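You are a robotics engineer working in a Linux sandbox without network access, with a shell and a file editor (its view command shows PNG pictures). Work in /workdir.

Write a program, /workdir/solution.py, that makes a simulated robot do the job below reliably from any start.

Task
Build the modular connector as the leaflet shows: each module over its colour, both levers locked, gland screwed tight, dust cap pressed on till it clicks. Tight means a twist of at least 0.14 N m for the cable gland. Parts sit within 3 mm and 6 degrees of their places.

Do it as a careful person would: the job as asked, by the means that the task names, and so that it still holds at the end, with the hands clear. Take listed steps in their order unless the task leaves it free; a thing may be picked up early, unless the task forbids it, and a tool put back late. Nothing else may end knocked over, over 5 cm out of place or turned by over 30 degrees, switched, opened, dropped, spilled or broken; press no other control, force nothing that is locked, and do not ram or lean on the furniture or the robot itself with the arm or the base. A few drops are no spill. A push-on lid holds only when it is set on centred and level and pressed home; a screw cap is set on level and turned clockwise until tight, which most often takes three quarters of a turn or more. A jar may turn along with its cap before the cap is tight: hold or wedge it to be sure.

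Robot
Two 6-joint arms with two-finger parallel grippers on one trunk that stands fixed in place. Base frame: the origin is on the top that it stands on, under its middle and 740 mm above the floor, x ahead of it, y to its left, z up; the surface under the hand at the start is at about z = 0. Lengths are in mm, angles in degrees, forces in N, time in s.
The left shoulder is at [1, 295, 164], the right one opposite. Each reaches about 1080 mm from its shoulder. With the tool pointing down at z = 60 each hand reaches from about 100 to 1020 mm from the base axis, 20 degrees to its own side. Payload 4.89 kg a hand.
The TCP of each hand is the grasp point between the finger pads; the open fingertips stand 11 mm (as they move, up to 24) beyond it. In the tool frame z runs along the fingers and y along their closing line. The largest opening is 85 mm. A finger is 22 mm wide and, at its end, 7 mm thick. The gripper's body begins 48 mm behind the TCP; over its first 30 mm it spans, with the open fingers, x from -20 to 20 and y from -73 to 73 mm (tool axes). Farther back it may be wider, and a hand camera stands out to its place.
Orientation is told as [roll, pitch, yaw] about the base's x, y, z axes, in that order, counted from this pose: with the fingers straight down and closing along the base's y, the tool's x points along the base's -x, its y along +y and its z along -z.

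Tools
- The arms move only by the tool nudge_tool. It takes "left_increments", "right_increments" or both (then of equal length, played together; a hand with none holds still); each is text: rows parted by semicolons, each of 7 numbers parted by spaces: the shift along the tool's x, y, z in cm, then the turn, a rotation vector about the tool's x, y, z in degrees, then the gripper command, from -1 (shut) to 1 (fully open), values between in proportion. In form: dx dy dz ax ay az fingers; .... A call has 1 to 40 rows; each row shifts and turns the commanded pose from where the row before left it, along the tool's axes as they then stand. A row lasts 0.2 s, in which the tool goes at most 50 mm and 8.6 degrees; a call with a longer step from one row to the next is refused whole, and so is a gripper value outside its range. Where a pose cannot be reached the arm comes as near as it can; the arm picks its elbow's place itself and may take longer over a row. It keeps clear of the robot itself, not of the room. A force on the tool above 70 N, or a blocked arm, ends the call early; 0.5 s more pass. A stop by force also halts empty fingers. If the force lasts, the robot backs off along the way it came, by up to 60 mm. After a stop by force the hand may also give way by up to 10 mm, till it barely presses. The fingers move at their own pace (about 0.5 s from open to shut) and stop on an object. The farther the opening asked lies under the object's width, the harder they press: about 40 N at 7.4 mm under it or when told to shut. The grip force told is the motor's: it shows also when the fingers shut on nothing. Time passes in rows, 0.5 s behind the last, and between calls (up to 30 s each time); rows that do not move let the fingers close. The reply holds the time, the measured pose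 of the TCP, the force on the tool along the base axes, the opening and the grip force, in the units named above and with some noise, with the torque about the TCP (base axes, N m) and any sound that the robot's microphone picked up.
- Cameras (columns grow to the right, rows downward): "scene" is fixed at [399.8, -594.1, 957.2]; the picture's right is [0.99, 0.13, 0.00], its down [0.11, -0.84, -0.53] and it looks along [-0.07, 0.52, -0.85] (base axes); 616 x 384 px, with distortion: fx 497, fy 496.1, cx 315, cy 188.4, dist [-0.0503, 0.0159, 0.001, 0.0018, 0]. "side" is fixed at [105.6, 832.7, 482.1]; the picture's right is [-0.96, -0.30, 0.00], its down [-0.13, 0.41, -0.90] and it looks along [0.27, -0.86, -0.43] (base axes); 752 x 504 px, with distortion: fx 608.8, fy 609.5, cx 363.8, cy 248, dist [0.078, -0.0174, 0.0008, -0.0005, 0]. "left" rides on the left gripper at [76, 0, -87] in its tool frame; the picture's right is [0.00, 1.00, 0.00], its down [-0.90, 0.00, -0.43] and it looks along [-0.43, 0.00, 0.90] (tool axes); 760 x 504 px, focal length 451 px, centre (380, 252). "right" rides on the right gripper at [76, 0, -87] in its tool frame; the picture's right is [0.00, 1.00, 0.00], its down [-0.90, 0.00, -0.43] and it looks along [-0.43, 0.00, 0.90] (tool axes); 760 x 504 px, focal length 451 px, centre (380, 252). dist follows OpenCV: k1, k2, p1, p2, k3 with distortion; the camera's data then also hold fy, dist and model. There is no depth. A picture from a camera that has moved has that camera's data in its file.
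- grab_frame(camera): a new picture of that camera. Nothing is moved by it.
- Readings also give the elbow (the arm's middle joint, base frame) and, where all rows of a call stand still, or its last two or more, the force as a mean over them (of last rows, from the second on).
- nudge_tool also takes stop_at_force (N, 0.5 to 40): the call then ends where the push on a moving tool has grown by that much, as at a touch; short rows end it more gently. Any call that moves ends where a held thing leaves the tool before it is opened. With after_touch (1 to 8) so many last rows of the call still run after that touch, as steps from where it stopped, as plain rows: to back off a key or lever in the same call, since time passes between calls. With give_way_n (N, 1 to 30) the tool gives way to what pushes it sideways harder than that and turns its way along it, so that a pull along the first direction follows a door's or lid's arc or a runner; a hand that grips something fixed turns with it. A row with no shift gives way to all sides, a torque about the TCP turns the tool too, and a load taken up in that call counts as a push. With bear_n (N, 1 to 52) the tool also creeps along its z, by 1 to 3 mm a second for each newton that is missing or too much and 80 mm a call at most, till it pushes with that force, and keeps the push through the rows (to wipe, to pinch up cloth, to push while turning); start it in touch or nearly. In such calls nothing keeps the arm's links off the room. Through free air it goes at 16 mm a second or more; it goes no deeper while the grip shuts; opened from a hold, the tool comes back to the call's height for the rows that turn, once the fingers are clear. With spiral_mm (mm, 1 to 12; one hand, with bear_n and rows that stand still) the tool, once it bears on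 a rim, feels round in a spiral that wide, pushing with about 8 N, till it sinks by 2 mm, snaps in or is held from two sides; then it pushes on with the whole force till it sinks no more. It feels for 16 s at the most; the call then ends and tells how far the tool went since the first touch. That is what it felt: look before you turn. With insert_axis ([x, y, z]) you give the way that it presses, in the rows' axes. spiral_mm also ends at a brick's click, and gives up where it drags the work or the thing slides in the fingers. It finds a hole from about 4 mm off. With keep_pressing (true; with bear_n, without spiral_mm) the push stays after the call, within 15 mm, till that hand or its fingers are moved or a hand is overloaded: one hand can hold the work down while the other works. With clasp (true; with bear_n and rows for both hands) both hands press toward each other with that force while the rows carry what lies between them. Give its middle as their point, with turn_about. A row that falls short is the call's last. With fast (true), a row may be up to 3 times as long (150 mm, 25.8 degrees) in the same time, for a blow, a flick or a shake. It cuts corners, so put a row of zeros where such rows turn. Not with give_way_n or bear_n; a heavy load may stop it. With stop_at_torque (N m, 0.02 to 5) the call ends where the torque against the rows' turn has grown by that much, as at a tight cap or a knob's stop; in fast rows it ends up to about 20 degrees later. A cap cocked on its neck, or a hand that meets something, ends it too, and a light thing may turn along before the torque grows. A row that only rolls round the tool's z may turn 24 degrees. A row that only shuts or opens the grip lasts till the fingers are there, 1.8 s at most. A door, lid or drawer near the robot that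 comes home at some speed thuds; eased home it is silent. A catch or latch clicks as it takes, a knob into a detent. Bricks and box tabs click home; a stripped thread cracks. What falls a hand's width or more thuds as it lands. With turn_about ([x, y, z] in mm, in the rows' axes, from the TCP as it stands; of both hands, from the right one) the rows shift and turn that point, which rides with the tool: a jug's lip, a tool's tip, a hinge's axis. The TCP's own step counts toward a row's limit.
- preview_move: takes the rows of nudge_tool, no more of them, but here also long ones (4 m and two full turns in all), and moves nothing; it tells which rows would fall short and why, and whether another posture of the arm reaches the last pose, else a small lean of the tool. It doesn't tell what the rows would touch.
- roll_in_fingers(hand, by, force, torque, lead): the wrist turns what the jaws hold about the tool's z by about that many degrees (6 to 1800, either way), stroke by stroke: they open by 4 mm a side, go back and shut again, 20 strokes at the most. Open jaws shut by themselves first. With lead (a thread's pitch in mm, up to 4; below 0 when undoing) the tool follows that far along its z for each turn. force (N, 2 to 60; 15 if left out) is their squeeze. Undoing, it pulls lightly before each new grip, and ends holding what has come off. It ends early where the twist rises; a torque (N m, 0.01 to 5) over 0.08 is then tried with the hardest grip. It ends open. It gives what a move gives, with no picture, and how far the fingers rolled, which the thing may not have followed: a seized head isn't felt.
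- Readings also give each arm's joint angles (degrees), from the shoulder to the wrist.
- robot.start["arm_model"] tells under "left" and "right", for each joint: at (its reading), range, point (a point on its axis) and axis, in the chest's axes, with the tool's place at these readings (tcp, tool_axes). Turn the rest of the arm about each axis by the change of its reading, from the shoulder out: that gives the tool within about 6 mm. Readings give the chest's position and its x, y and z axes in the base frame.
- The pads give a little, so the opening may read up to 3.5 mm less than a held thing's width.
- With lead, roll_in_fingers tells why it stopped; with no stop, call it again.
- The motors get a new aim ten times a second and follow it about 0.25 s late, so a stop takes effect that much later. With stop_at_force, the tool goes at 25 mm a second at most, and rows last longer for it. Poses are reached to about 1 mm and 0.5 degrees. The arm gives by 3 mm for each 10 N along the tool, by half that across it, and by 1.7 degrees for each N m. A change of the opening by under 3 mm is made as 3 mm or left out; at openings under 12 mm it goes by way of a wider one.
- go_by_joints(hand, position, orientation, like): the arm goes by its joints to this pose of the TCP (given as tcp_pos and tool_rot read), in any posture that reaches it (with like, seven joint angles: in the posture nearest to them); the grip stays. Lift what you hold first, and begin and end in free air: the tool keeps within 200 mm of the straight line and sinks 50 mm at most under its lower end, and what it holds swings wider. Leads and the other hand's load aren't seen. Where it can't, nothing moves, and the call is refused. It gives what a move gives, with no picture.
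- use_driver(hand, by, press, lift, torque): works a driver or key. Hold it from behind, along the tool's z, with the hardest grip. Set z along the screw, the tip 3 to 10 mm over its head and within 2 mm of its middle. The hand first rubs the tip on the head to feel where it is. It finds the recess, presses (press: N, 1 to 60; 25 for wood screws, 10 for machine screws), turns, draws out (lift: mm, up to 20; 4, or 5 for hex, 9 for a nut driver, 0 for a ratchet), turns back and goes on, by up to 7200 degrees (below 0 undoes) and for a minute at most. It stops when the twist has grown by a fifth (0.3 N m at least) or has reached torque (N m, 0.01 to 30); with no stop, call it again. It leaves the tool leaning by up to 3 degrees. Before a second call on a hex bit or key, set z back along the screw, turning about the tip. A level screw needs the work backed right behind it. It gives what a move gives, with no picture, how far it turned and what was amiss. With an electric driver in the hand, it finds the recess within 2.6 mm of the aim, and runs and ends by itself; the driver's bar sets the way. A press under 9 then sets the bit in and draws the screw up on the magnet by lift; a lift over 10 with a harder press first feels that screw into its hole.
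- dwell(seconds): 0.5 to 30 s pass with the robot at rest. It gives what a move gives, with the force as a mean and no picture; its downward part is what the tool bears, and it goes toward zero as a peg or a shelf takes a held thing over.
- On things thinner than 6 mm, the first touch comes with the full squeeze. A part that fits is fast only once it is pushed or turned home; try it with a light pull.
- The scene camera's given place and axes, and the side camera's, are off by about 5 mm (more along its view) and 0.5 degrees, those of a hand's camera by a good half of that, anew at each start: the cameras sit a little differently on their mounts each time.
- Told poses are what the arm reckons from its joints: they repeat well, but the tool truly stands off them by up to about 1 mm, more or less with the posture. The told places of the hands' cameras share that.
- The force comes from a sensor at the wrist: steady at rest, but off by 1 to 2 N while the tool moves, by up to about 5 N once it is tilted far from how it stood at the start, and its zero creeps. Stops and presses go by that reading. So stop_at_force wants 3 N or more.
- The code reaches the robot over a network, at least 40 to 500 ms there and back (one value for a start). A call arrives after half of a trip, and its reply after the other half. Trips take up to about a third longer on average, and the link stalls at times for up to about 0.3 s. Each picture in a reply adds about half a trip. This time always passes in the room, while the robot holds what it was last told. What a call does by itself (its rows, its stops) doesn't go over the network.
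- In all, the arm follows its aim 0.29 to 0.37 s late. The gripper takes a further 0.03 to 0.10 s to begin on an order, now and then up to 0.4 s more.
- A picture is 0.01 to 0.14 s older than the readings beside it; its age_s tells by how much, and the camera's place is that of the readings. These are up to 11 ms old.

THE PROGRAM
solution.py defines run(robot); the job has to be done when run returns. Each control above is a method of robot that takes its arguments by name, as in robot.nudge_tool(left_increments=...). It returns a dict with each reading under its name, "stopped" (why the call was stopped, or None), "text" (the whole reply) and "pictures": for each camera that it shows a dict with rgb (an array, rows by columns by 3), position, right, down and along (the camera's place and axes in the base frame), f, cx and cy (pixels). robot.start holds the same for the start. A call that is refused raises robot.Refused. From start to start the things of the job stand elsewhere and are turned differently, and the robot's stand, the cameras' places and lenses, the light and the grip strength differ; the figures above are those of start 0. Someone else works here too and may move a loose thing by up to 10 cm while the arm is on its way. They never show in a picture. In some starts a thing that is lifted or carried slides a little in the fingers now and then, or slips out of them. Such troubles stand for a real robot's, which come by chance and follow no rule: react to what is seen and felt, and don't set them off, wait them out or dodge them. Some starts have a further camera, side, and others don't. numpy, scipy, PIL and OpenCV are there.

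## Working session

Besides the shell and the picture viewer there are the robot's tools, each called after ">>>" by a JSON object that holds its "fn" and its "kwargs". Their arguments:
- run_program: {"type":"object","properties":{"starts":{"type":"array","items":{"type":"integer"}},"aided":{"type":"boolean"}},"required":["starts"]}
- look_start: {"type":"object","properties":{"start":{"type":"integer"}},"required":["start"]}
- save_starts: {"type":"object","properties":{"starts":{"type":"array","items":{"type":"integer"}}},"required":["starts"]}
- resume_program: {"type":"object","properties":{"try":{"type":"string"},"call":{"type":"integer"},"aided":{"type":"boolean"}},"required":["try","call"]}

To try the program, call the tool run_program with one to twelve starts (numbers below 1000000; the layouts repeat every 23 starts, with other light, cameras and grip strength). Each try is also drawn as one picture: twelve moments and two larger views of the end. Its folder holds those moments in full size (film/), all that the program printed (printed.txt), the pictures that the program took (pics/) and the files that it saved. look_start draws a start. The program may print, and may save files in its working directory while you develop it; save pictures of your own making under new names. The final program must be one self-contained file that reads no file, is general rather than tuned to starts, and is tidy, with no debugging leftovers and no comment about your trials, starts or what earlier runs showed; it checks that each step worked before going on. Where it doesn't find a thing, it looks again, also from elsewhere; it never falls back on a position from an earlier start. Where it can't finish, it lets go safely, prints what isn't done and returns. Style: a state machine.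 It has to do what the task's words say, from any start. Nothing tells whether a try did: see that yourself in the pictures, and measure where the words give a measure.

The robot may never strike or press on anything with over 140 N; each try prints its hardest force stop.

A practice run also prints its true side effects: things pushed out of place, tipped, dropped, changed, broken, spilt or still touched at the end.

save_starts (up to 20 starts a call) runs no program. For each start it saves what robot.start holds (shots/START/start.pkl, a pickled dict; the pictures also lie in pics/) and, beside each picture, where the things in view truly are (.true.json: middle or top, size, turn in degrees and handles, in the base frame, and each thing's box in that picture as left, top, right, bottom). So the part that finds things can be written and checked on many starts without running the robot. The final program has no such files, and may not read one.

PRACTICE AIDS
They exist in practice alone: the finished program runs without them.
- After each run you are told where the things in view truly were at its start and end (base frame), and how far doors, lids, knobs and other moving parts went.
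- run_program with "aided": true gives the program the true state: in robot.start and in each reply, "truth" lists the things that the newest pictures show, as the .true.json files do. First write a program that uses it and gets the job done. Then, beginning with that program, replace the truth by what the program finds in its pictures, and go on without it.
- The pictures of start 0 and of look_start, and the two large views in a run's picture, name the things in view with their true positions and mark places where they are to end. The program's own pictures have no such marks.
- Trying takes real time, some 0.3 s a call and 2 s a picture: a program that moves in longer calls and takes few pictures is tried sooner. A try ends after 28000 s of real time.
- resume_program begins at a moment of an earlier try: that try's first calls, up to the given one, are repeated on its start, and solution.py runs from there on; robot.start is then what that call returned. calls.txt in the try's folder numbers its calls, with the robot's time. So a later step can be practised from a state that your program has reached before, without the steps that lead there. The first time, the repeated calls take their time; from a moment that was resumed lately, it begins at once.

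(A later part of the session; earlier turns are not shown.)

```bash
cd /workdir && cat src/e_*.py
```

```text
# ---------------------------------------------------------------- the job

BENCH = (90, 560, -570, 570)
SURVEY_PLACES = ((420, -250), (290, -250), (290, 0), (420, 0), (420, 250), (290, 250))
SURVEY_SHIFTS = ((0, 0), (-40, 70), (40, -70))
HEADING = -47
CONVINCING, FAIR = 0.55, 0.45
ATTEMPTS = 5
SETBACKS = 6
STEP_LIMIT = 300
TIGHT = 0.24


class State(Enum):
    START = auto()
    STUDY_BASE = auto()
    FIND_PARTS = auto()
    NEXT = auto()
    LOCATE = auto()
    SEARCH = auto()
    FETCH = auto()
    GRASP = auto()
    AIM = auto()
    FIND_BASE = auto()
    INSERT = auto()
    RELEASE = auto()
    VERIFY = auto()
    LOCK_LEVER = auto()
    TIGHTEN = auto()
    PRESS_CAP = auto()
    FINISH = auto()
    RECOVER = auto()
    GIVE_UP = auto()
    DONE = auto()


class Job:
    """Each state is the method of its name and returns the next state. A Setback leads to RECOVER."""

    def __init__(self, robot):
        self.robot = robot
        readings = dict(robot.start)
        self.left, self.right = Hand(robot, readings, "left"), Hand(robot, readings, "right")
        self.hand = self.right
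        self.base = self.holder = None
        self.heading = HEADING
        self.parts, self.seated, self.locked = [], [], []
        self.part = self.grip = self.hold = self.hold_as_seen = None
        self.overview = []
        self.attempts = self.setbacks = 0
        self.trouble = ""

    def run(self):
        state, steps = State.START, 0
        while state is not State.DONE:
            steps += 1
            if steps == STEP_LIMIT:
                state, self.trouble = State.GIVE_UP, "it takes too long"
            try:
                state = getattr(self, state.name.lower())()
            except (Setback, self.robot.Refused) as setback:
                self.trouble = str(setback)
                state = State.DONE if state is State.GIVE_UP else State.RECOVER

    # ------------------------------------------------------------ what is known of the bench

    def has(self, shape):
        return any(part.shape is shape for part in self.seated)

    def assembly_solids(self):
        return np.concatenate([RIM.solids] + [part.seat @ part.shape.solids for part in self.seated])

    def assembly(self):
        """The base with what is on it, known by the edges that show best from above."""
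        marks, face, colour = [RIM.edges], BASE.face, BASE.colour
        for part in self.seated:
            edges = moved(part.shape.edges, part.seat)
            if part.shape in (FRAME, HOOD):
                marks, face, colour = [edges], carry(part.seat, part.shape.face), part.shape.colour
            elif part.shape in MODULES.values():
                marks.append(edges[edges[:, GROUP] == 1])
            elif part.shape is GLAND:
                marks.append(edges)
        return Shape(joined(*marks), self.assembly_solids(), face, colour)

    def obstacles(self):
        """What stands on the bench, apart from the part in hand."""
        boxes = [self.base @ box(200, 64, 0, 34)[None], self.base @ self.assembly_solids(), self.holder @ HOLDER.solids]
        for part in self.parts:
            if part not in self.seated and part is not self.part and part.pose is not None:
                boxes.append(part.pose @ part.posture.shape.solids)
            if part.shape is GASKET and part.rest is not None:
                boxes.append(part.rest @ box(164, 24, -8, 0)[None])
        return np.concatenate(boxes)

    def clear(self, hand, place, opening):
        """Whether the hand keeps off the bench, the things on it, and the leaflet and cartons behind it."""
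        bounds = [box(2000, 2000, -100, -1), box(400, 2000, 0, 160, x=max(570, place[0, 3] + 60) + 200)]
        return not collide(hand.boxes(place, opening + 2), np.concatenate([bounds, self.obstacles()]))

    def free_spots(self, hand, posture, near):
        """Poses with room for the part and for its next grip, the roomy and near ones first."""
        obstacles, grip = self.obstacles(), posture.grips[0]
        places = [place for place in product(range(160, 461, 20), range(-320, 321, 20))
                  if not self.left.cramped(*place) and not self.right.cramped(*place)]
        places.sort(key=lambda place: norm(near[:2, 3] - place))
        for margin, (x, y), turn in product((45, 20), places, sorted(range(-180, 180, 30), key=abs)):
            spot = pose(x, y, rz=yaw_of(near) + turn)
            if not collide(spot @ grown(posture.shape.solids, margin), obstacles) and self.clear(hand, spot @ grip.tool, grip.opening):
                yield spot

    def set_downs(self, hand, posture, hold, near):
        """Ways to set the part down in that posture: its pose then, and the tool's."""
        part = self.part
        held = posture.own @ inv(part.posture.own) @ inv(hold)
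        if held[2, 2] > -0.2 or posture.foot and part.rest is None:
            return
        if posture.foot:
            spots_ = (part.rest @ pose(rz=turn) for turn in range(0, 360, 15 if part.shape.round else 180))
        else:
            spots_ = self.free_spots(hand, posture, near)
        for spot in spots_:
            if self.clear(hand, pose(z=10 if posture.foot else 0) @ spot @ held, part.posture.grips[0].opening):
                yield spot, spot @ held

    @property
    def height(self):
        """At this height the tool carries any part over everything on the bench."""
        return max([75] + [carry(solid, CUBE)[:, 2].max() for solid in self.assembly_solids()]) + 75

    # ------------------------------------------------------------ looking

    def other(self, hand):
        return self.left if hand is self.right else self.right

    def use(self, hand):
        other = self.other(hand)
        if not other.parked:
            other.stand_by(self.height)
            if hand.parked:
                hand.stand_by(self.height)
            other.park()
        self.hand = hand

    def ready(self, hand):
        self.use(hand)
        if not hand.calibrated:
            self.learn_camera(hand)

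    def survey(self, shift):
        self.use(self.hand)
        self.overview = []
        for x, y in SURVEY_PLACES[::-self.hand.side]:
            place = tool(x + shift[0], y + shift[1], 270, 0, -20)
            if self.hand.route(place, 235):
                self.hand.travel(place, 235)
                self.overview.append(self.hand.look())
        if not self.overview:
            raise Setback("the arm cannot get over the bench")

    def spot(self, views, shape, foot=0.0):
        merit, place = find(views, shape, BENCH, foot, 0 if shape.round else self.heading)[0]
        return place if merit > CONVINCING else None

    def seek(self, look_for):
        """Surveys the bench, from changing places, till look_for finds something in the views."""
        for shift in SURVEY_SHIFTS:
            self.survey(shift)
            place = look_for(self.overview)
            if place is not None:
                return place
        raise Setback("it is nowhere to be seen")

    def spot_base(self, views):
        return self.spot(views, self.assembly() if self.seated else BASE)

    def spot_holder(self, views):
        """The holder, with its x toward the bush."""
        holder = self.spot(views, HOLDER)
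        if holder is None:
            return None
        return max((holder, holder @ pose(rz=180)), key=lambda way: recognise(views, BUSH, way @ IN_HOLDER[BUSH])[0])

    def traces(self, views, area, heading):
        """How and where the views may show a part that has gone astray, best first: merit, posture and pose."""
        part, obstacles, traces = self.part, self.obstacles(), []
        for posture in part.postures:
            for merit, place in find(views, posture.shape, area, posture.foot, heading):
                sighting = sight(views, posture.shape, place)
                off_its_rest = posture.foot and part.rest is not None and norm((place - part.rest)[:2, 3]) > 12
                taken = not posture.foot and part.shape is not GASKET and collide(place @ box(4, 4, 0, 60)[None], obstacles)
                if not off_its_rest and not taken:
                    likely = 1.15 if part.shape.round and posture is not part.upright else 1
                    traces.append((likely * np.sqrt(merit * sighting.found), posture, sighting.pose))
        return sorted(traces, key=lambda trace: -trace[0])

    def guesses(self):
        """Places at which to look closely: where the part was, and then what surveys suggest."""
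        yield from (place for place in (self.part.pose, self.part.rest) if place is not None)
        for shift in SURVEY_SHIFTS:
            self.survey(shift)
            tried = []
            for merit, _, place in self.traces(self.overview, BENCH, self.heading):
                if merit > 0.2 and len(tried) < 3 and all(norm((place - other)[:2, 3]) > 35 for other in tried):
                    tried.append(place)
                    yield place

    def close_views(self, place):
        x, y = place[:2, 3]
        hand = self.other(self.hand) if self.hand.cramped(x, y) else self.hand
        self.ready(hand)
        hand.opening, views = 85, []
        for z, yaw in product((110, 200), (90, 0, -90, 180)):
            vantage = tool(x, y, z + 40 * self.part.long, yaw, -20) @ pose(x=-15)
            if len(views) < 3 and self.clear(hand, vantage, 85) and hand.route(vantage, self.height):
                hand.travel(vantage, self.height)
                views.append(hand.look())
        return views

    def sight_part(self, part, view):
        """The exact place of a waiting part, if it is where it was last seen."""
        shape = part.shape
        if shape in IN_HOLDER and part.pose[2, 3] < 10:
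            holder = inv(IN_HOLDER[shape])
            shape = Shape(grouped([moved(HOLDER.edges[HOLDER.edges[:, GROUP] == 1], holder)], [moved(BUSH.edges, holder @ IN_HOLDER[BUSH])]),
                          holder @ np.concatenate([HOLDER.solids, IN_HOLDER[BUSH] @ BUSH.solids]))
        sighting = sight([view], shape, part.pose, reaches=(9, 6, 4, 2.5, 2))
        return sighting.pose if sighting.found > FAIR and sighting.seen > 0.5 else None

    def sight_base(self, view):
        """Renews the base's place; false if the view does not show it where it was."""
        sighting = max((sight([view], self.assembly(), self.base, (10, 10, 0, 0, 0, 1), reaches)
                        for reaches in ((6, 4, 2.5, 2), (20, 14, 9, 6, 4, 2.5, 2))), key=lambda sighting: sighting.found)
        if sighting.found < FAIR or sighting.doubt > 0.4:
            return False
        self.base, self.heading = sighting.pose, yaw_of(sighting.pose)
        return True

    def learn_camera(self, hand):
        """Views of the assembly from all sides tell how the camera really sits on the hand."""
        views, turn = [], 180 * (hand is self.right)
        for x, y, z, yaw in ((0, 0, 135, turn), (0, 60, 160, turn), (0, 0, 200, 90), (0, 0, 135, 90),
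                             (0, 0, 135, turn - 180), (0, 0, 135, -90)):
            place = self.base @ tool(x, y, z, yaw)
            if hand.route(place, self.height):
                hand.travel(place, self.height)
                views.append(hand.look())
        sighting = calibrate(hand, views, self.assembly(), self.base)
        if len(views) < 3 or sighting.found < 0.7:
            hand.mount, hand.calibrated = CAMERA, False
            raise Setback("the views of the base do not agree")
        self.base, self.heading = sighting.pose, yaw_of(sighting.pose)

    def read_label(self):
        """The modules' colours along the side of the base that faces the camera, if the label is there."""
        self.hand.travel(self.base @ tool(0, -10, 110, 90, 20), self.height)
        view = self.hand.look()
        patches = [view.colours(carry(self.base, spots((x - 3, x, x + 3), [-25.2], 26))) for x in SLOTS]
        if not all(len(patch) for patch in patches):
            return None
        colours = np.array([np.median(patch, axis=0) for patch in patches]).clip(0)
        colours *= sum(MODULES["white"].colour) / colours.sum(1).max()
        agreement = np.array([likeness(colours, shape.colour) for shape in MODULES.values()]).T
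        slots, choice = linear_sum_assignment(agreement, maximize=True)
        return [list(MODULES)[number] for number in choice] if np.median(agreement[slots, choice]) > 0.4 else None

    # ------------------------------------------------------------ states: getting ready

    def start(self):
        for hand in (self.left, self.right):
            hand.go(at_height(hand.pose, 400), tool(400, hand.side * 230, 400))
        self.left.park()
        return State.STUDY_BASE

    def study_base(self):
        self.base = self.seek(self.spot_base)
        self.learn_camera(self.right)
        for _ in range(2):
            colours = self.read_label()
            if colours:
                self.parts = parts_in_order(colours)
                return State.FIND_PARTS
            self.base, self.heading = self.base @ pose(rz=180), self.heading + 180
        raise Setback("the colours on the base cannot be read")

    def find_parts(self):
        self.holder = self.spot_holder(self.overview)
        if self.holder is None:
            self.holder = self.seek(self.spot_holder)
        for part in self.parts:
            if part.shape in IN_HOLDER:
                part.pose = self.holder @ IN_HOLDER[part.shape]
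            else:
                part.pose = self.spot(self.overview, part.shape, part.upright.foot)
            part.rest = part.pose if part.upright.foot else None
        return State.NEXT

    def next(self):
        if self.has(HOOD) and len(self.locked) < 2:
            return State.LOCK_LEVER
        if len(self.seated) == len(self.parts):
            return State.FINISH
        self.part = self.parts[len(self.seated)]
        return State.LOCATE

    def find_base(self):
        """Looks for a base that is no longer where it was."""
        self.count_attempt("the base cannot be seen well enough")
        self.hand.go(at_height(self.hand.pose, 250))
        self.base = self.seek(self.spot_base)
        self.heading = yaw_of(self.base)
        return State.AIM if self.hand.holding else State.NEXT

    def count_attempt(self, trouble):
        self.attempts += 1
        if self.attempts > ATTEMPTS:
            raise Setback(trouble)

    def step_done(self):
        self.attempts = self.setbacks = 0
        return State.NEXT

    # ------------------------------------------------------------ states: fitting one part

    def choose(self, hand, choice):
        """Takes up the first of the grips that the hand can make; false if there is none."""
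        for grip in choice:
            place = self.part.pose @ grip.tool
            if self.clear(hand, place, grip.opening):
                self.ready(hand)
                if hand.route(pose(z=110) @ place, self.height, place):
                    self.grip = grip
< truncated lines 335-358 >
...lf.hand, self.grip
        hand.opening = grip.opening
        hand.travel(pose(z=110 + 10 * self.attempts) @ part.pose @ grip.tool, self.height)
        for near in (False, True) if part.posture is part.upright else ():
            if near:
                hand.go(pose(z=40 + 7 * self.attempts) @ part.pose @ grip.tool, step=30)
            place = self.sight_part(part, hand.look())
            if place is None:
                return False
            part.pose = place
        place = part.pose @ grip.tool
        hand.settle(pose(z=36) @ place, carry(inv(place), [place[:3, 3] - (0, 0, 36)]), within=0.5)
        hand.lower(hand.pose[2, 3] - place[2, 3], force=8, step=6)
        error = inv(hand.pose) @ place
        if norm(error[:3, 3]) > 4:
            part.pose = None
            raise Setback("the fingers met something beside it")
        squeeze = part.squeeze if part.posture is part.upright else 0
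        hand.grip(squeeze)
        error, part.pose = inv(hand.pose) @ place, None
        if not squeeze and not max(1, grip.width - 3.5) < hand.width < grip.width + 5.5:
            raise Setback("the fingers missed it")
        # The jaws bring a part to their middle and turn it square to them.
        self.hold, hand.holding = pose(error[0, 3], 0, error[2, 3], ry=rotvec(error)[1]) @ inv(grip.tool), True
        return True

    def fetch(self):
        """Sets a part down so that it can be gripped for its seat, or a step nearer to that. Else its neighbour has to go."""
        self.count_attempt("no hand can get at it")
        part = self.part
        for posture, hand in product(part.next_postures, (self.hand, self.other(self.hand))):
            useful = (grip for grip in part.posture.grips if any(self.set_downs(hand, posture, inv(grip.tool), part.pose)))
            if self.choose(hand, useful):
                if not self.take():
                    return State.SEARCH
                hand.lift(self.height - hand.pose[2, 3])
                self.put_down()
                return State.NEXT
        loose = [other for other in self.parts
                 if other is not part and other not in self.seated and other.pose is not None and not other.posture.foot]
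        if not loose:
            raise Setback("no hand can get at it")
        self.part = min(loose, key=lambda other: norm((other.pose - part.pose)[:2, 3]) - 45 * other.long)
        return State.FETCH

    def put_down(self):
        part, hand = self.part, self.hand
        for posture in part.next_postures:
            for spot, place in islice(self.set_downs(hand, posture, self.hold, hand.pose @ self.hold), 30):
                above = pose(z=28) @ place
                if not hand.route(above, self.height, place):
                    continue
                hand.travel(above, self.height)
                if posture.foot:
                    hand.settle(above, carry(inv(place), [spot[:3, 3]]))
                hand.lower(30)
                if posture.foot and hand.pose[2, 3] > place[2, 3] + 13:
                    hand.press(8, rows=0, spiral_mm=2.5, insert_axis=hand.down)
                    hand.ease()
                hand.let_go(hand.width + 14)
                part.posture, part.pose = posture, part.rest if posture.foot else spot
                return
        raise Setback("there is no free place for it")

    def sight_held(self, view, hold, slack):
        shape = self.part.shape
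        if shape is GASKET:
            shape = Shape(moved(shape.edges, np.diag([1, self.hand.width / self.grip.width, 1, 1])), NOTHING)
        return sight([view], shape, view.tool @ hold, slack, (5, 3, 2))

    def follow_slide(self, view):
        """Corrects the hold by what the part has slid in the fingers since it was last seen there."""
        part, hand = self.part, self.hand
        if part.shape is PIN:
            return
        slack = (2, 0.3, 3, 0.3, 3, 0.3) if part.long else (0, 0, 3, 0, 0, 0)
        sightings = [self.sight_held(view, pose(z=slide) @ self.hold_as_seen, slack) for slide in (0, 3, 6, 9, 12)]
        best = max(sightings, key=lambda sighting: sighting.found)
        if part.shape is GASKET and best.found < 0.4:
            hand.holding = False
            raise Setback("it slipped out of the fingers")
        if best.found > CONVINCING:
            as_seen = inv(view.tool) @ best.pose
            self.hold, self.hold_as_seen = as_seen @ inv(self.hold_as_seen) @ self.hold, as_seen

    def grasp(self):
        part, hand = self.part, self.hand
        if not self.take():
            self.count_attempt("it is never where it was seen")
            return State.SEARCH
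        slack = (5, 1, 0.5, 0, 0, 0) if part.shape.round else (5, 1, 5, 1, 5, 1)
        self.hold_as_seen = inv(hand.pose) @ self.sight_held(hand.look(), self.hold, slack).pose
        self.attempts, hand.heard = 0, ""
        hand.lift(max(40, self.height - hand.pose[2, 3]))
        return State.AIM

    def seat_of_tool(self):
        """Where the tool is when the part that it holds sits in its place."""
        seat = self.base @ self.part.seat
        if self.part.shape in (GLAND, CAP):
            wound_up = 120 - self.hand.wrist_yaw(tool(*seat[:3, 3]))[1]
            seat = with_yaw(seat, wound_up - yaw_of(inv(self.hold)))
        return seat @ inv(self.hold)

    def aim(self):
        part, hand = self.part, self.hand
        if part.long:
            vantage = at_height(self.base @ pose(y=85) @ inv(self.base) @ self.seat_of_tool(), self.height)
        else:
            vantage = pose(z=max(60, 130 - self.seat_of_tool()[2, 3])) @ self.seat_of_tool() @ pose(x=-30)
        hand.travel(vantage, self.height)
        view = hand.look()
        self.follow_slide(view)
        seen = self.sight_base(view.without(hand.pose @ self.hold @ part.shape.solids))
        return State.INSERT if seen else State.FIND_BASE

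    def insert(self):
        part, hand = self.part, self.hand
        above = pose(z=part.hover) @ self.seat_of_tool()
        hand.go(at_height(above, max(hand.pose[2, 3], above[2, 3])), above, step=25)
        corners = spots((-60, 60) if part.long else [0], [0] if part.shape.round else (-15, 15), part.entry - part.hover)
        hand.settle(above, carry(self.hold, corners))
        if part.shape is GASKET:
            self.follow_slide(hand.look())
            hand.lower(self.gap() - 6, force=4, step=2)
        else:
            hand.lower(part.hover + 4)
            if self.gap() > 1.5:
                self.follow_slide(hand.look())
            if self.stuck():
                hand.press(8, rows=0, spiral_mm=2.5)
                hand.ease()
                self.follow_slide(hand.look())
        if self.stuck():
            hand.go(at_height(hand.pose, above[2, 3]), step=15)
            self.count_attempt("it does not go in")
            return State.AIM
        return State.TIGHTEN if part.shape is GLAND else State.RELEASE

    def gap(self):
        """How high the held part stands over its seat."""
        return (self.hand.pose @ self.hold)[2, 3] - self.part.seat[2, 3]

    def stuck(self):
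        return self.gap() > 0.6 * self.part.entry

    def release(self):
        self.hand.let_go(self.grip.opening)
        self.part.pose = self.base @ self.part.seat
        return State.PRESS_CAP if self.part.shape is CAP else State.VERIFY

    def touch_top(self):
        """Comes down on the part with shut fingers; returns how high it stands over its seat."""
        part, hand = self.part, self.hand
        top = carry(part.seat @ part.shape.solids[-1], [0, 0, 1])[2] + fingertip(0)
        hand.opening = 0
        hand.travel(self.base @ tool(36 if part.shape is HOOD else part.seat[0, 3], 0, top + 25, 90), top + 25)
        hand.lower(32)
        return hand.pose[2, 3] - top

    def sight_seated(self, part):
        """How high the part stands over its seat, or None if no view shows it there."""
        hand = self.hand
        hand.opening = 85
        for shift in (pose(x=-15), pose(-15, 0, -20, rz=-60), pose(x=-20, rz=120)):
            hand.go(at_height(hand.pose, max(140, part.seat[2, 3] + 105)) @ shift)
            view = hand.look()
            others = np.concatenate([NOTHING] + [other.seat @ other.shape.solids for other in self.seated if other is not part])
            if self.sight_base(view):
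                sighting = sight([view.without(self.base @ others)], part.shape, self.base @ part.seat,
                                 (0.5, 0.5, 4, 1, 1, 1), (9, 6, 4, 2.5, 2))
                if sighting.found > FAIR:
                    return sighting.pose[2, 3] - part.seat[2, 3]
        return None

    def verify(self):
        """By sight; where that leaves a doubt, by touch."""
        part = self.part
        self.seated.append(part)
        gap = None if part.shape is PIN else self.sight_seated(part)
        if part.shape is not GASKET and (gap is None or not -3 < gap < 1.5):
            gap = self.touch_top()
            self.hand.lift(30)
        if gap is None or not -5 < gap < 2.5:
            self.seated.pop()
            raise Setback("it is not in its place")
        return self.step_done()

    # ------------------------------------------------------------ states: levers, gland and cap

    def lever_is_up(self, view, end):
        """The dark roller hides the bench where it stands."""
        locked, open_ = (view.colours(carry(self.base, spots((-2, 0, 2), np.linspace(-24, 24, 13), 0) + roller(end, angle)))
                         for angle in (LEVER_LOCKED, LEVER_OPEN))
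        return len(locked) > 5 and len(open_) > 5 and np.median(locked[:, 1]) < 0.45 * np.median(open_[:, 1])

    def lock_lever(self):
        """One hand holds the hood down while the other swings a lever up by its roller."""
        end = -1 if -1 not in self.locked else 1
        on_left = (carry(self.base, [end, 0, 0]) - self.base[:3, 3])[1] > 0
        turner, holder = (self.left, self.right) if on_left else (self.right, self.left)
        for hand in sorted((turner, holder), key=lambda hand: hand.parked):
            hand.stand_by(self.height)
        self.hand, outward = turner, 0 if end < 0 else 180

        def on_roller(angle):
            return self.base @ tool(*roller(end, angle), outward, lean) @ pose(z=6 - fingertip(ROLLER + 3))

        for lean in (15, 12, 9, 6, 3):
            if turner.route(on_roller(LEVER_OPEN) @ pose(ry=-2), self.height, on_roller(LEVER_LOCKED)):
                break
        turner.opening = ROLLER + 12
        turner.travel(on_roller(LEVER_OPEN) @ pose(z=-150), self.height)
        view = turner.look()
        if not self.sight_base(view):
            return State.FIND_BASE
        last = LEVER_LOCKED - 9 if self.lever_is_up(view, end) else LEVER_OPEN

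        holder.opening = 0
        on_hood = self.base @ tool(end * 36, 0, 100, outward + 180, 27 - lean) @ pose(z=-fingertip(0))
        holder.travel(on_hood @ pose(z=-12), self.height)
        holder.go(on_hood @ pose(z=6), step=3, stop_at_force=5)
        holder.press(40, keep_pressing=True, insert_axis=holder.down)

        turner.go(on_roller(last) @ pose(z=-50), step=30)
        turner.go(on_roller(last), step=6, stop_at_force=10)
        if turner.pose[2, 3] > on_roller(last)[2, 3] + 4:
            raise Setback("the fingers do not get to the lever")
        turner.grip(0)
        if turner.width < ROLLER - 5:
            raise Setback("the fingers missed the lever")
        for angle in [angle for angle in (10, 20, 26, 32, 38, 44, 48, 52, 54) if angle > last]:
            reply = turner.go(*map(on_roller, np.linspace(last, angle, 5)[1:]), start=on_roller(last), stop_at_force=30)
            last = angle
            if reply["stopped"] or angle > 46 and norm(turner.read("ft_force")) > 20:
                break
        turner.go(on_roller(LEVER_LOCKED), start=on_roller(last))
        turner.grip(ROLLER + 12)
        holder.go(holder.pose @ pose(z=-60), step=15)
        holder.opening = 85
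        holder.stand_by(self.height)
        turner.go(turner.pose @ pose(z=-110), step=25)
        view = turner.look()
        self.sight_base(view)
        if last < LEVER_LOCKED - 3 or not self.lever_is_up(view, end):
            raise Setback("a lever is not locked")
        self.locked.append(end)
        return self.step_done()

    def tighten(self):
        """Turns the gland stroke by stroke, and bears on it meanwhile so that the base does not turn along."""
        hand, part = self.hand, self.part
        wound_up, zero = hand.pose, hand.twist
        for stroke in range(1, 10):
            hand.press(20, rows=37, turn=6, stop_at_torque=0.13)
            for force in range(20, 40):
                hand.press(force, rows=1, turn=2)
                twist = hand.twist - zero
                if not 0.1 < twist < TIGHT:
                    break
            hand.ease()
            if twist >= TIGHT and self.gap() < -3:
                part.seat = pose(z=89)
                return State.RELEASE
            hand.holding = False
            hand.grip(self.grip.opening)
            hand.go(at_height(wound_up, max(hand.pose[2, 3], wound_up[2, 3] - stroke - 1.5)), turn=23)
            hand.grip(0)
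        raise Setback("the gland does not come tight")

    def press_cap(self):
        hand = self.hand
        self.touch_top()
        for force in (20, 30, 40, 50):
            if "snap" not in hand.heard:
                hand.press(force)
        hand.lift(40, step=15)
        if "snap" not in hand.heard:
            raise Setback("the cap does not click")
        self.part.seat = pose(z=127)
        return State.VERIFY

    # ------------------------------------------------------------ states: the end

    def finish(self):
        self.hand.stand_by(self.height)
        print("The connector is built.")
        return State.DONE

    def free_hands(self):
        """Puts down what is held, and takes both hands up and away from the work."""
        hand, other = self.hand, self.other(self.hand)
        if not hand.holding:
            hand.grip(min(85, hand.width + 12))
        if not other.parked:
            other.let_go(other.opening)
            other.stand_by(self.height)
        hand.go(hand.pose @ pose(z=-30), step=15)
        hand.lift(max(0, self.height - hand.pose[2, 3]))
        self.use(hand)
        if hand.holding:
            self.put_down()

    def recover(self):
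        self.attempts, self.setbacks = 0, self.setbacks + 1
        if self.setbacks > SETBACKS:
            return State.GIVE_UP
        self.free_hands()
        return State.STUDY_BASE if self.holder is None else State.NEXT

    def give_up(self):
        steps = [part.name for part in self.parts if part not in self.seated] + ["a lever"] * (2 - len(self.locked))
        print(f"Stopped because {self.trouble}. Not done: {', '.join(steps) if self.parts else 'everything'}.")
        self.free_hands()
        self.hand.stand_by(self.height)
        return State.DONE


def run(robot):
    Job(robot).run()
```

```bash
cd /workdir && sed -n 330,362p src/e_job.py; cat src/d_hand.py
```

```text
            place = self.part.pose @ grip.tool
            if self.clear(hand, place, grip.opening):
                self.ready(hand)
                if hand.route(pose(z=110) @ place, self.height, place):
                    self.grip = grip
                    return True
        return False

    def locate(self):
        part = self.part
        if part.pose is None or part.posture is not part.upright:
            return State.SEARCH
        hands = [hand for hand in (self.hand, self.other(self.hand)) if hand.name in part.arms]
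        return State.GRASP if any(self.choose(hand, part.fitting) for hand in hands) else State.FETCH

    def search(self):
        """Finds out where and how a part rests that has been moved or has fallen."""
        part = self.part
        for guess in self.guesses():
            views = self.close_views(guess)
            traces = self.traces(views, around(guess, 110 if part.long else 45), yaw_of(guess)) if views else []
            if traces and traces[0][0] > 0.5:
                _, part.posture, part.pose = traces[0]
                return State.NEXT if part.posture is part.upright else State.FETCH
        raise Setback("it is nowhere to be seen")

    def take(self):
        """Grips the part, after a look from high and one from near if it stands upright. False if it has been moved."""
        part, hand, grip = self.part, self.hand, self.grip
        hand.opening = grip.opening
        hand.travel(pose(z=110 + 10 * self.attempts) @ part.pose @ grip.tool, self.height)
        for near in (False, True) if part.posture is part.upright else ():
            if near:


# ---------------------------------------------------------------- the arms

GIVE = 0.35           # mm by which the arm yields to each newton
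WRIST = (0, 0, -242)  # in the tool's frame


class Setback(Exception):
    """A step did not work out and has to be taken up anew."""


class Hand:
    """One arm with its gripper and camera. Moves are planned from the measured pose."""

    def __init__(self, robot, readings, name):
        self.robot, self.readings, self.name = robot, readings, name
        self.side = 1 if name == "left" else -1
        self.opening = 85.0
        self.mount = CAMERA
        self.calibrated = self.parked = self.holding = False
        self.heard = ""
        self.random = np.random.default_rng(0)

    def read(self, key):
        return np.array(self.readings[f"{self.name}_{key}"], float)

    @property
    def pose(self):
        return pose(*self.read("tcp_pos"), *self.read("tool_rot")) @ DOWN

    @property
    def width(self):
        return float(self.read("gripper_width"))

    @property
    def fingers(self):
        return np.clip((self.opening - 42.7) / 42.5, -1, 1)

    @property
    def twist(self):
        return float(self.read("wrist_torque")[2])

    @property
    def down(self):
        """Straight down, in the tool's axes."""
        return (-self.pose[2, :3]).tolist()

    def look(self):
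        return View(self.robot.grab_frame(camera=self.name)["pictures"][self.name], self)

    def cramped(self, x, y):
        """Whether the place lies too near to the arm's own shoulder."""
        return np.hypot(x - 60, self.side * y - 420) < 285

    def swing(self, target):
        """The heading of the arm's plane when the tool is at the target."""
        x, y, _ = carry(target, WRIST)
        ahead, across = x - 60, 420 - self.side * y
        return -self.side * np.degrees(np.arctan2(across, ahead) - np.arcsin(min(1, 133 / np.hypot(ahead, across))))

    def wrist_yaw(self, target):
        """The tool's yaw, unwrapped to the turn that the last joint allows there, and that joint's angle."""
        swing = self.swing(target)
        joint = wrap(yaw_of(target) - swing)
        return joint + swing, joint

    def boxes(self, target, opening):
        """The room that gripper, camera and wrist joints take up."""
        across = pose(rz=self.swing(target))[:3, 1]
        inward = np.cross(across, target[:3, 2])
        joints = carry(target, WRIST) + np.cumsum([[0, 0, 0], 100 * inward / norm(inward), 127 * self.side * across], axis=0)
        on_tool = [*gripper_boxes(opening), box(80, 80, -200, -95), box(75, 50, -115, -70, x=60)]
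        return np.concatenate([target @ on_tool, [pose(*joint) @ box(100, 100, -50, 50) for joint in joints]])

    def rows(self, way, step, turn, start=None):
        here = self.pose if start is None else start
        rows = []
        for goal in way:
            spin = self.wrist_yaw(goal)[0] - self.wrist_yaw(here)[0]
            rest = rotvec(inv(pose(rz=spin) @ here) @ goal)
            shift = goal[:3, 3] - here[:3, 3]
            count = int(np.ceil(max(norm(shift) / step, (abs(spin) + norm(rest)) / turn, 1)))
            first = here
            for share in np.arange(1, count + 1) / count:
                there = pose(rz=share * spin) @ first
                there[:3, :3] = there[:3, :3] @ Rotation.from_rotvec(share * rest, degrees=True).as_matrix()
                there[:3, 3] = first[:3, 3] + share * shift
                change = inv(here) @ there
                rows.append([*change[:3, 3] / 10, *rotvec(change), self.fingers])
                here = there
        return rows

    def as_text(self, rows):
        return {f"{self.name}_increments": ";".join(" ".join(f"{v:.4f}" for v in row) for row in rows)}

    def send(self, rows, **options):
        """Plays rows and returns the last reply; 'short' in it says that the arm could not follow."""
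        for first in range(0, len(rows), 40):
            reply = self.robot.nudge_tool(**self.as_text(rows[first:first + 40]), **options)
            self.readings.update(reply)
            self.heard += str(reply.get("heard", ""))
            if self.holding and "left the tool" in (reply["stopped"] or ""):
                self.holding = False
                raise Setback("it slipped out of the fingers")
            reply["short"] = any("out of reach" in key for key in reply)
            if reply["stopped"] or reply["short"]:
                break
        return reply

    def go(self, *way, step=45, turn=8.4, start=None, **options):
        return self.send(self.rows(way, step, turn, start), **options)

    def reaches(self, *way):
        rows = self.rows(way, 120, 40)
        return len(rows) <= 40 and "every row is in reach" in self.robot.preview_move(**self.as_text(rows))["text"]

    def grip(self, opening):
        self.opening = opening
        return self.go(self.pose, self.pose)

    def route(self, goal, height, *then):
        """A way up, across at that height and down to the goal, from which the arm also reaches the further poses."""
        here = self.pose
        up, over = (at_height(end, max(height, end[2, 3])) for end in (here, goal))
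        halfway = (self.wrist_yaw(here)[0] + self.wrist_yaw(goal)[0]) / 2
        hub = tool(350, (here[1, 3] + goal[1, 3]) / 3, height + 30, halfway)
        for way in ([up, over, goal], [up, hub, over, goal], [at_height(here, max(here[2, 3], 130)), hub, over, goal]):
            if self.reaches(*way, *then):
                return way
        return None

    def travel(self, goal, height):
        way = self.route(goal, height)
        if way is None:
            raise Setback(f"the {self.name} arm finds no way")
        reply = self.go(*way)
        if reply["stopped"] or norm(self.pose[:3, 3] - goal[:3, 3]) > 15:
            raise Setback(f"the {self.name} arm was stopped on its way")

    def settle(self, goal, points, within=0.25):
        """Comes at the goal from changing sides till the given points of the tool stand right over their places."""
        command, misses = self.pose, []
        aim = goal
        for attempt in range(12):
            x, y = self.random.uniform(2, 3.5, 2) * self.random.choice([-1, 1], 2)
            rx, ry = self.random.normal(0, 0.5, 2)
            rz = self.random.uniform(1, 2) * self.random.choice([-1, 1])
            reply = self.go(aim @ pose(x, y, -3, rx, ry, rz), aim, start=command)
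            if reply["stopped"] or reply["short"]:
                raise Setback(f"the {self.name} arm cannot settle")
            if norm((carry(self.pose, points) - carry(goal, points))[:, :2], axis=1).max() < within + 0.025 * attempt:
                break
            command = aim
            miss = inv(aim) @ self.pose
            misses.append([*miss[:3, 3], *rotvec(miss)])
            aim = goal @ inv(pose(*np.sum(misses, axis=0) / (len(misses) + 0.5)))

    def lower(self, depth, force=5, step=3):
        """Straight down till that depth or a touch."""
        return self.go(pose(z=-depth) @ self.pose, step=step, stop_at_force=force)

    def lift(self, height, step=25):
        return self.go(pose(z=height) @ self.pose, step=step)

    def press(self, force, rows=3, turn=0.0, **options):
        """Bears along the fingers with that force, and turns clockwise by so much in each row."""
        return self.send([[0, 0, 0, 0, 0, turn, self.fingers]] * rows + [[0] * 6 + [self.fingers]] * 3, bear_n=force, **options)

    def ease(self):
        """Takes the spring out of an arm that presses down."""
        self.lift(max(self.read("ft_force")[2], 0) * GIVE)

    def let_go(self, opening):
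        self.holding = False
        self.grip(opening)
        self.go(self.pose @ pose(z=-45), step=15)

    def stand_by(self, height):
        """To the arm's own side of the bench."""
        waiting = tool(350, self.side * 230, 260, -self.side * 20)
        if self.parked:
            self.go(tool(400, self.side * 200, 520, -self.side * 10), waiting)
        else:
            self.travel(waiting, height)
        self.parked = False

    def park(self):
        """High and drawn in, which frees the whole bench for the other arm."""
        self.go(tool(400, self.side * 200, 520, -self.side * 10), tool(227, self.side * 106, 620, -self.side * 40))
        self.parked = True
```

```bash
cd /workdir && cat src/a_*.py src/c_*.py
```

```text
"""Builds the modular connector with two arms, guided by the hand cameras.

Lengths are in mm, angles in degrees, forces in N. A pose is a 4 x 4 matrix in the base frame.
A part's own frame lies in the middle of its foot, with z up.
"""
from copy import copy
from dataclasses import dataclass
from enum import Enum, auto
from itertools import islice, product

import cv2
import numpy as np
from scipy.ndimage import gaussian_filter1d
from scipy.optimize import linear_sum_assignment
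from scipy.spatial.transform import Rotation

# ---------------------------------------------------------------- geometry

inv = np.linalg.inv
norm = np.linalg.norm
DOWN = np.diag([-1.0, 1.0, -1.0, 1.0])


def pose(x=0.0, y=0.0, z=0.0, rx=0.0, ry=0.0, rz=0.0):
    """A shift, and turns about the fixed x, y and z axes in that order."""
    matrix = np.eye(4)
    matrix[:3, :3] = Rotation.from_euler("xyz", [rx, ry, rz], degrees=True).as_matrix()
    matrix[:3, 3] = x, y, z
    return matrix


def carry(matrix, points):
    return np.asarray(points) @ matrix[:3, :3].T + matrix[:3, 3]


def wrap(angle, period=360.0):
    return (angle + period / 2) % period - period / 2


def yaw_of(matrix):
    return np.degrees(np.arctan2(-matrix[0, 1], matrix[1, 1]))


def rotvec(matrix):
    return Rotation.from_matrix(matrix[:3, :3]).as_rotvec(degrees=True)


def at_height(matrix, z):
    return pose(z=z - matrix[2, 3]) @ matrix


def tool(x, y, z, yaw=0.0, lean=0.0):
    """Fingers down; a positive lean takes the wrist to the camera's side."""
    return pose(x, y, z, rz=yaw) @ DOWN @ pose(ry=-lean)


def fingertip(opening):
    """How far the fingertips stand beyond the TCP."""
    return float(np.interp(opening, [11, 17, 30, 43, 64, 85], [23.8, 24, 23.2, 21.7, 17.6, 10.4]))


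def with_yaw(matrix, yaw):
    return pose(*matrix[:3, 3], rz=yaw)


def around(matrix, radius):
    x, y = matrix[:2, 3]
    return x - radius, x + radius, y - radius, y + radius


# ---------------------------------------------------------------- the parts

PITCH = 17.4
SLOTS = [(number - 2.5) * PITCH for number in range(6)]
GUIDE = 59.3


def spots(xs, ys, z):
    return np.array(list(product(xs, ys, [z])), float)


def module_shape(columns, rows, bore, colour):
    """A module with its grid of contacts."""
    xs = (np.arange(columns) - (columns - 1) / 2) * 14.4 / columns
    ys = (np.arange(rows) - (rows - 1) / 2) * 35.2 / rows
    contacts = [circle(bore, 35.3, BRIGHTER, x, y, max(4, 24 // (columns * rows) // 2 * 2)) for x, y in product(xs, ys)]
    face = [spot for spot in spots(np.linspace(-6.5, 6.5, 5), np.linspace(-17, 17, 13), 35)
            if min(np.hypot(spot[0] - x, spot[1] - y) for x, y in product(xs, ys)) > bore * 0.8 + 1]
    return Shape(grouped([outline(16.3, 38.1, 34.7, ANY, corner=2, spacing=2.5)], contacts),
                 np.array([box(16, 38, 0, 34.5)]), np.array(face), colour)


MODULES = {
    "black": module_shape(1, 2, 5.9, (35, 35, 33)),
    "orange": module_shape(1, 3, 4.5, (220, 116, 24)),
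    "blue": module_shape(1, 2, 4.7, (27, 97, 179)),
    "white": module_shape(3, 6, 2.0, (205, 205, 197)),
    "yellow": module_shape(2, 4, 3.3, (219, 177, 19)),
    "green": module_shape(1, 1, 7.1, (32, 158, 60)),
}

RIM = Shape(outline(141, 50, 33.85, -REDDER, corner=6, spacing=3), np.array([box(140, 49, 0, 33.5)]))
BASE = Shape(grouped([RIM.edges], [outline(133, 42, 33, REDDER, corner=4)]),
             RIM.solids, spots(np.linspace(-60, 60, 13), (-23, 23), 34), (137, 140, 140))

FRAME = Shape(grouped([outline(130, 38.95, 26, -REDDER)],
                      [outline(15.9, 35.45, 26, REDDER, x, corner=2.5, spacing=5) for x in SLOTS],
                      [circle(8.05, 26, REDDER, x) for x in (-GUIDE, GUIDE)]),
              np.array([box(129, 38, 0, 25.5)]), spots((-62, -56, 56, 62), (-15, -9, 9, 15), 26), (135, 136, 138))

HOLDER = Shape(grouped([outline(70.1, 26.1, 22.6, ANY, corner=4)], [outline(103.9, 31.8, 4.7, -REDDER, corner=4)]),
               np.array([box(69, 25, 0, 22), box(103, 31, 0, 4)]), spots((-31, -8, 0, 8, 31), (-9, 0, 9), 22.3), (219, 211, 191))

BUSH = Shape(grouped([circle(5.4, 37.25, REDDER, count=20)], [circle(10.1, 37.25, ANY, count=20)]),
             np.array([box(10, 10, 0, 36.5)]), circle(8, 37, ANY)[:, POINT], (183, 145, 58), round=True)

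GASKET = Shape(grouped([outline(140.9, 49.9, 5.6, GREENER, corner=5, side=-1), outline(140.9, 49.9, 0.9, GREENER, corner=5, side=1)],
                       [outline(133.5, 42.4, 5.6, -GREENER, side=1), outline(133.5, 42.4, 0.9, -GREENER, side=-1)]),
               np.array([box(139, 2, 1.5, 5, y=y) for y in (-23, 23)] + [box(2, 48, 1.5, 5, x) for x in (-68.5, 68.5)]),
               spots(np.linspace(-60, 60, 13), (-23, 23), 4), (19, 18, 18))

HOOD = Shape(grouped([outline(141.3, 50.2, 54, -REDDER, corner=6)], [outline(132.3, 41.1, 58, ANY, corner=4, spacing=8)],
                     [circle(25.55, 57.6, REDDER, count=24)]),
             np.array([box(140, 49, 0, 53)]), spots((-60, -45, -30, 30, 45, 60), (-14, 0, 14), 57.7), (111, 114, 113))

GLAND = Shape(circle(13.8, 47, BRIGHTER, count=32),
              np.array([box(24, 24, 0, 34.5), box(15, 15, 34, 46)]), spots((-3, 0, 3), (-3, 0, 3), 47), (16, 15, 14), round=True, swell=1)

CAP = Shape(grouped([circle(23.8, 14, LESS_RED, count=40, side=-1), circle(23.6, 0.3, LESS_RED, count=40, side=1)]),
            np.array([box(16, 16, 0, 14)]), spots((-6, 0, 6), (-6, 0, 6), 14.5), (208, 32, 38), round=True)

PIN = Shape(circle(10.9, 26, -BRIGHTER, count=24), np.array([box(10, 10, 0, 25.5), box(5, 5, 25, 45)]),
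            circle(7.5, 26, ANY)[:, POINT], (190, 190, 190), round=True)

IN_HOLDER = {PIN: pose(-20, 0, 6), BUSH: pose(20, 0, 6)}

ROLLER = 57.0
LEVER_OPEN, LEVER_LOCKED = -6.0, 46.0


def roller(end, angle):
    """The middle of a lever's roller on the base."""
    return end * (45 + 50 * np.cos(np.radians(angle))), 0, 18 + 50 * np.sin(np.radians(angle))


@dataclass
class Grip:
    """Where the tool takes hold, the width between the jaws there, and their opening as they come down."""
    tool: np.ndarray
    width: float
    opening: float


def grips(width, opening, tips, turns, leans=(0,), x=0.0, y=0.0):
    """Tips is the height of the fingers' lowest point."""
    return [Grip(tool(x, y, tips + 11 * abs(np.sin(np.radians(lean))), turn, lean) @ pose(z=-fingertip(width)), width, opening)
            for lean, turn in product(leans, turns)]


@dataclass(eq=False)
class Posture:
    """A way in which a part may rest, told in a level frame under its middle."""
    shape: Shape
    grips: list
    own: np.ndarray          # the part's own frame
    foot: float = 0.0        # height of what it rests on
    then: "Posture" = None   # what it is set down as next, if not upright


def lying_shape(steps, colour, change=ANY, **looks):
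    """A thing that lies along x; its outline is made of steps of (from, to, width, height)."""
    edges = np.vstack([outline(end - start, width, z, change, (start + end) / 2, corner=1.2, spacing=2) for start, end, width, z in steps])
    for start, end, width, _ in steps:
        x, y, _ = (edges[:, POINT] + edges[:, OUTWARD]).T
        edges = edges[(x < start) | (x > end) | (abs(y) > width / 2)]
    solids = np.array([box(end - start - 1, width - 1, 0, z - 0.5, (start + end) / 2) for start, end, width, z in steps])
    face = np.vstack([spots(np.linspace(start + 2, end - 2, 4), (-width / 5, 0, width / 5), z) for start, end, width, z in steps])
    return Shape(edges, solids, face, colour, beside=(edges[:, POINT] + 5 * edges[:, OUTWARD]) * [1, 1, 0], **looks)


def fallen(shape, own, width, tips, x, leans=(30, 22, 38), then=None):
    """A hand that leans toward +x can take a fallen part and set it down a quarter turn farther, with that end up."""
    return Posture(shape, grips(width, width + 13, tips, [180], leans, x) + grips(width, width + 13, tips, (180, 0), (0, -20), x),
                   own, then=then)


def tipped(length, middle, tilt=90):
    """The own frame of a part whose top is tilted toward +x."""
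    return pose(z=middle, ry=tilt) @ pose(z=-length / 2)


def fallen_module(colour):
    """On its broad side; or upside down or on its narrow side, which look alike and take the same turn."""
    flat = fallen(lying_shape([(-17.5, 2.8, 34.6, 14.7), (2.8, 17.5, 38.1, 16.3)], colour, ways=(0, 90, 180, 270)), tipped(35, 8, 88), 38.1, 1, 5)
    return [flat, fallen(lying_shape([(-7.4, 7.4, 34.8, 35.5)], colour), tipped(35, 17.7, 180), 34.8, 16, 4.5, then=flat)]


def fallen_cap():
    on_rim = fallen(lying_shape([(-7, 7, 24, 14)], CAP.colour, LESS_RED, swell=1), tipped(14, 12), 24, 2.5, 4)
    hollow = Shape(joined(CAP.edges, circle(18.5, 14, REDDER, count=40)), CAP.solids, circle(21, 14, ANY)[:, POINT], CAP.colour, round=True)
    return [on_rim, fallen(hollow, tipped(14, 7, 180), 24, 1, 0, then=on_rim)]


def metal_shape(steps, colour=(130, 130, 125), swell=0.3):
    """Bright metal mirrors the bench with its flanks, so it looks slimmer than it is."""
    return lying_shape(steps, colour, LESS_RED, swell=swell, gloss=2, ways=(0, 180))


FALLEN_PIN = fallen(metal_shape([(-22.5, -5.5, 5.9, 7), (-5.5, 5.3, 8.5, 8), (5.3, 22.5, 4, 7)]),
                    tipped(45, 5.5), 10.9, 0, -3, (20, 15, 25))
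FALLEN_BUSH = fallen(metal_shape([(-18.5, -1.5, 6.8, 7), (-1.5, 18.5, 10.2, 7)], BUSH.colour),
                     tipped(37, 5.5), 10.9, 0, 4, (20, 15, 25))
FALLEN_GLAND = fallen(metal_shape([(-23, -15, 19.5, 24), (-15, 15, 16.5, 29), (15, 23, 12, 21)], swell=1),
                      tipped(46, 15, 93), 30, 2, 1)
FALLEN_GASKET = Posture(GASKET, [grip for y in (-23.1, 23.1) for grip in grips(3.7, 18, 0.5, (180, 0), (0, -20, 20), y=y)], pose())


class Part:
    """A thing to be fitted: where it goes on the base, how it is gripped for that, and how else it may rest."""

    def __init__(self, name, shape, seat, hover, entry, fitting, spare=(), falls=(), arms=("right",), foot=0.0, squeeze=0.0):
        self.name, self.shape, self.seat, self.fitting, self.arms = name, shape, seat, fitting, arms
        self.hover = hover      # height over its seat from which it goes straight down
        self.entry = entry      # height over its seat at which it would stick if it were off
        self.squeeze = squeeze  # the opening asked to hold it
        self.upright = Posture(shape, [*fitting, *spare], pose(), foot)
        self.postures = [self.upright, *falls]
        self.posture, self.pose = self.upright, None  # as it was last seen
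        self.rest = None                              # where it waits, if it cannot wait on the bare bench
        self.long = shape in (FRAME, GASKET, HOOD)

    @property
    def next_postures(self):
        """How it may be set down: a step nearer to upright if that can be done, else as it is."""
        return [self.upright] if self.posture is self.upright else [self.posture.then or self.upright, self.posture]


def parts_in_order(colours):
    """The leaflet's parts, with the modules in the order of the colours on the base."""
    two_ways, any_way, leans = (180, 0), (-90, -45, 0, -135, 45, 180, 90, 135), (-20, 20, 35)

    def plain(name, shape, seat, hover, entry, *grip, **more):
        return Part(name, shape, seat, hover, entry, grips(*grip), grips(*grip, leans), **more)

    def module(colour, x):
        spare = grips(16.3, 30, 21.5, (90, -90), (0, *leans)) + grips(38.1, 52, 21.5, two_ways, leans, x=4)
        return Part(f"{colour} module", MODULES[colour], pose(x, 0, 30), 40, 19, grips(38.1, 52, 21.5, (0, 180), x=4),
                    spare, fallen_module(MODULES[colour].colour), ("left",))

    return [
        plain("module frame", FRAME, pose(z=24), 24, 10, 40.6, 56, 13, two_ways),
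        Part("guide pin", PIN, pose(-GUIDE, 0, 33), 32, 17, grips(10.9, 28, 17.5, two_ways), falls=[FALLEN_PIN], foot=6),
        Part("guide bush", BUSH, pose(GUIDE, 0, 33), 32, 17, grips(10.9, 28, 17.5, two_ways), falls=[FALLEN_BUSH], foot=6),
        *map(module, colours, SLOTS),
        Part("gasket", GASKET, pose(z=34), 54, 36, grips(50, 62, -5, two_ways), falls=[FALLEN_GASKET], foot=8, squeeze=37),
        plain("hood", HOOD, pose(z=40), 50, 10, 50, 68, 30, two_ways),
        plain("cable gland", GLAND, pose(z=94), 18, 4, 28.2, 50, 18, any_way, falls=[FALLEN_GLAND], arms=("right", "left")),
        plain("dust cap", CAP, pose(z=128), 20, 8, 24, 45, 2.5, any_way, falls=fallen_cap(), arms=("right", "left")),
    ]
```

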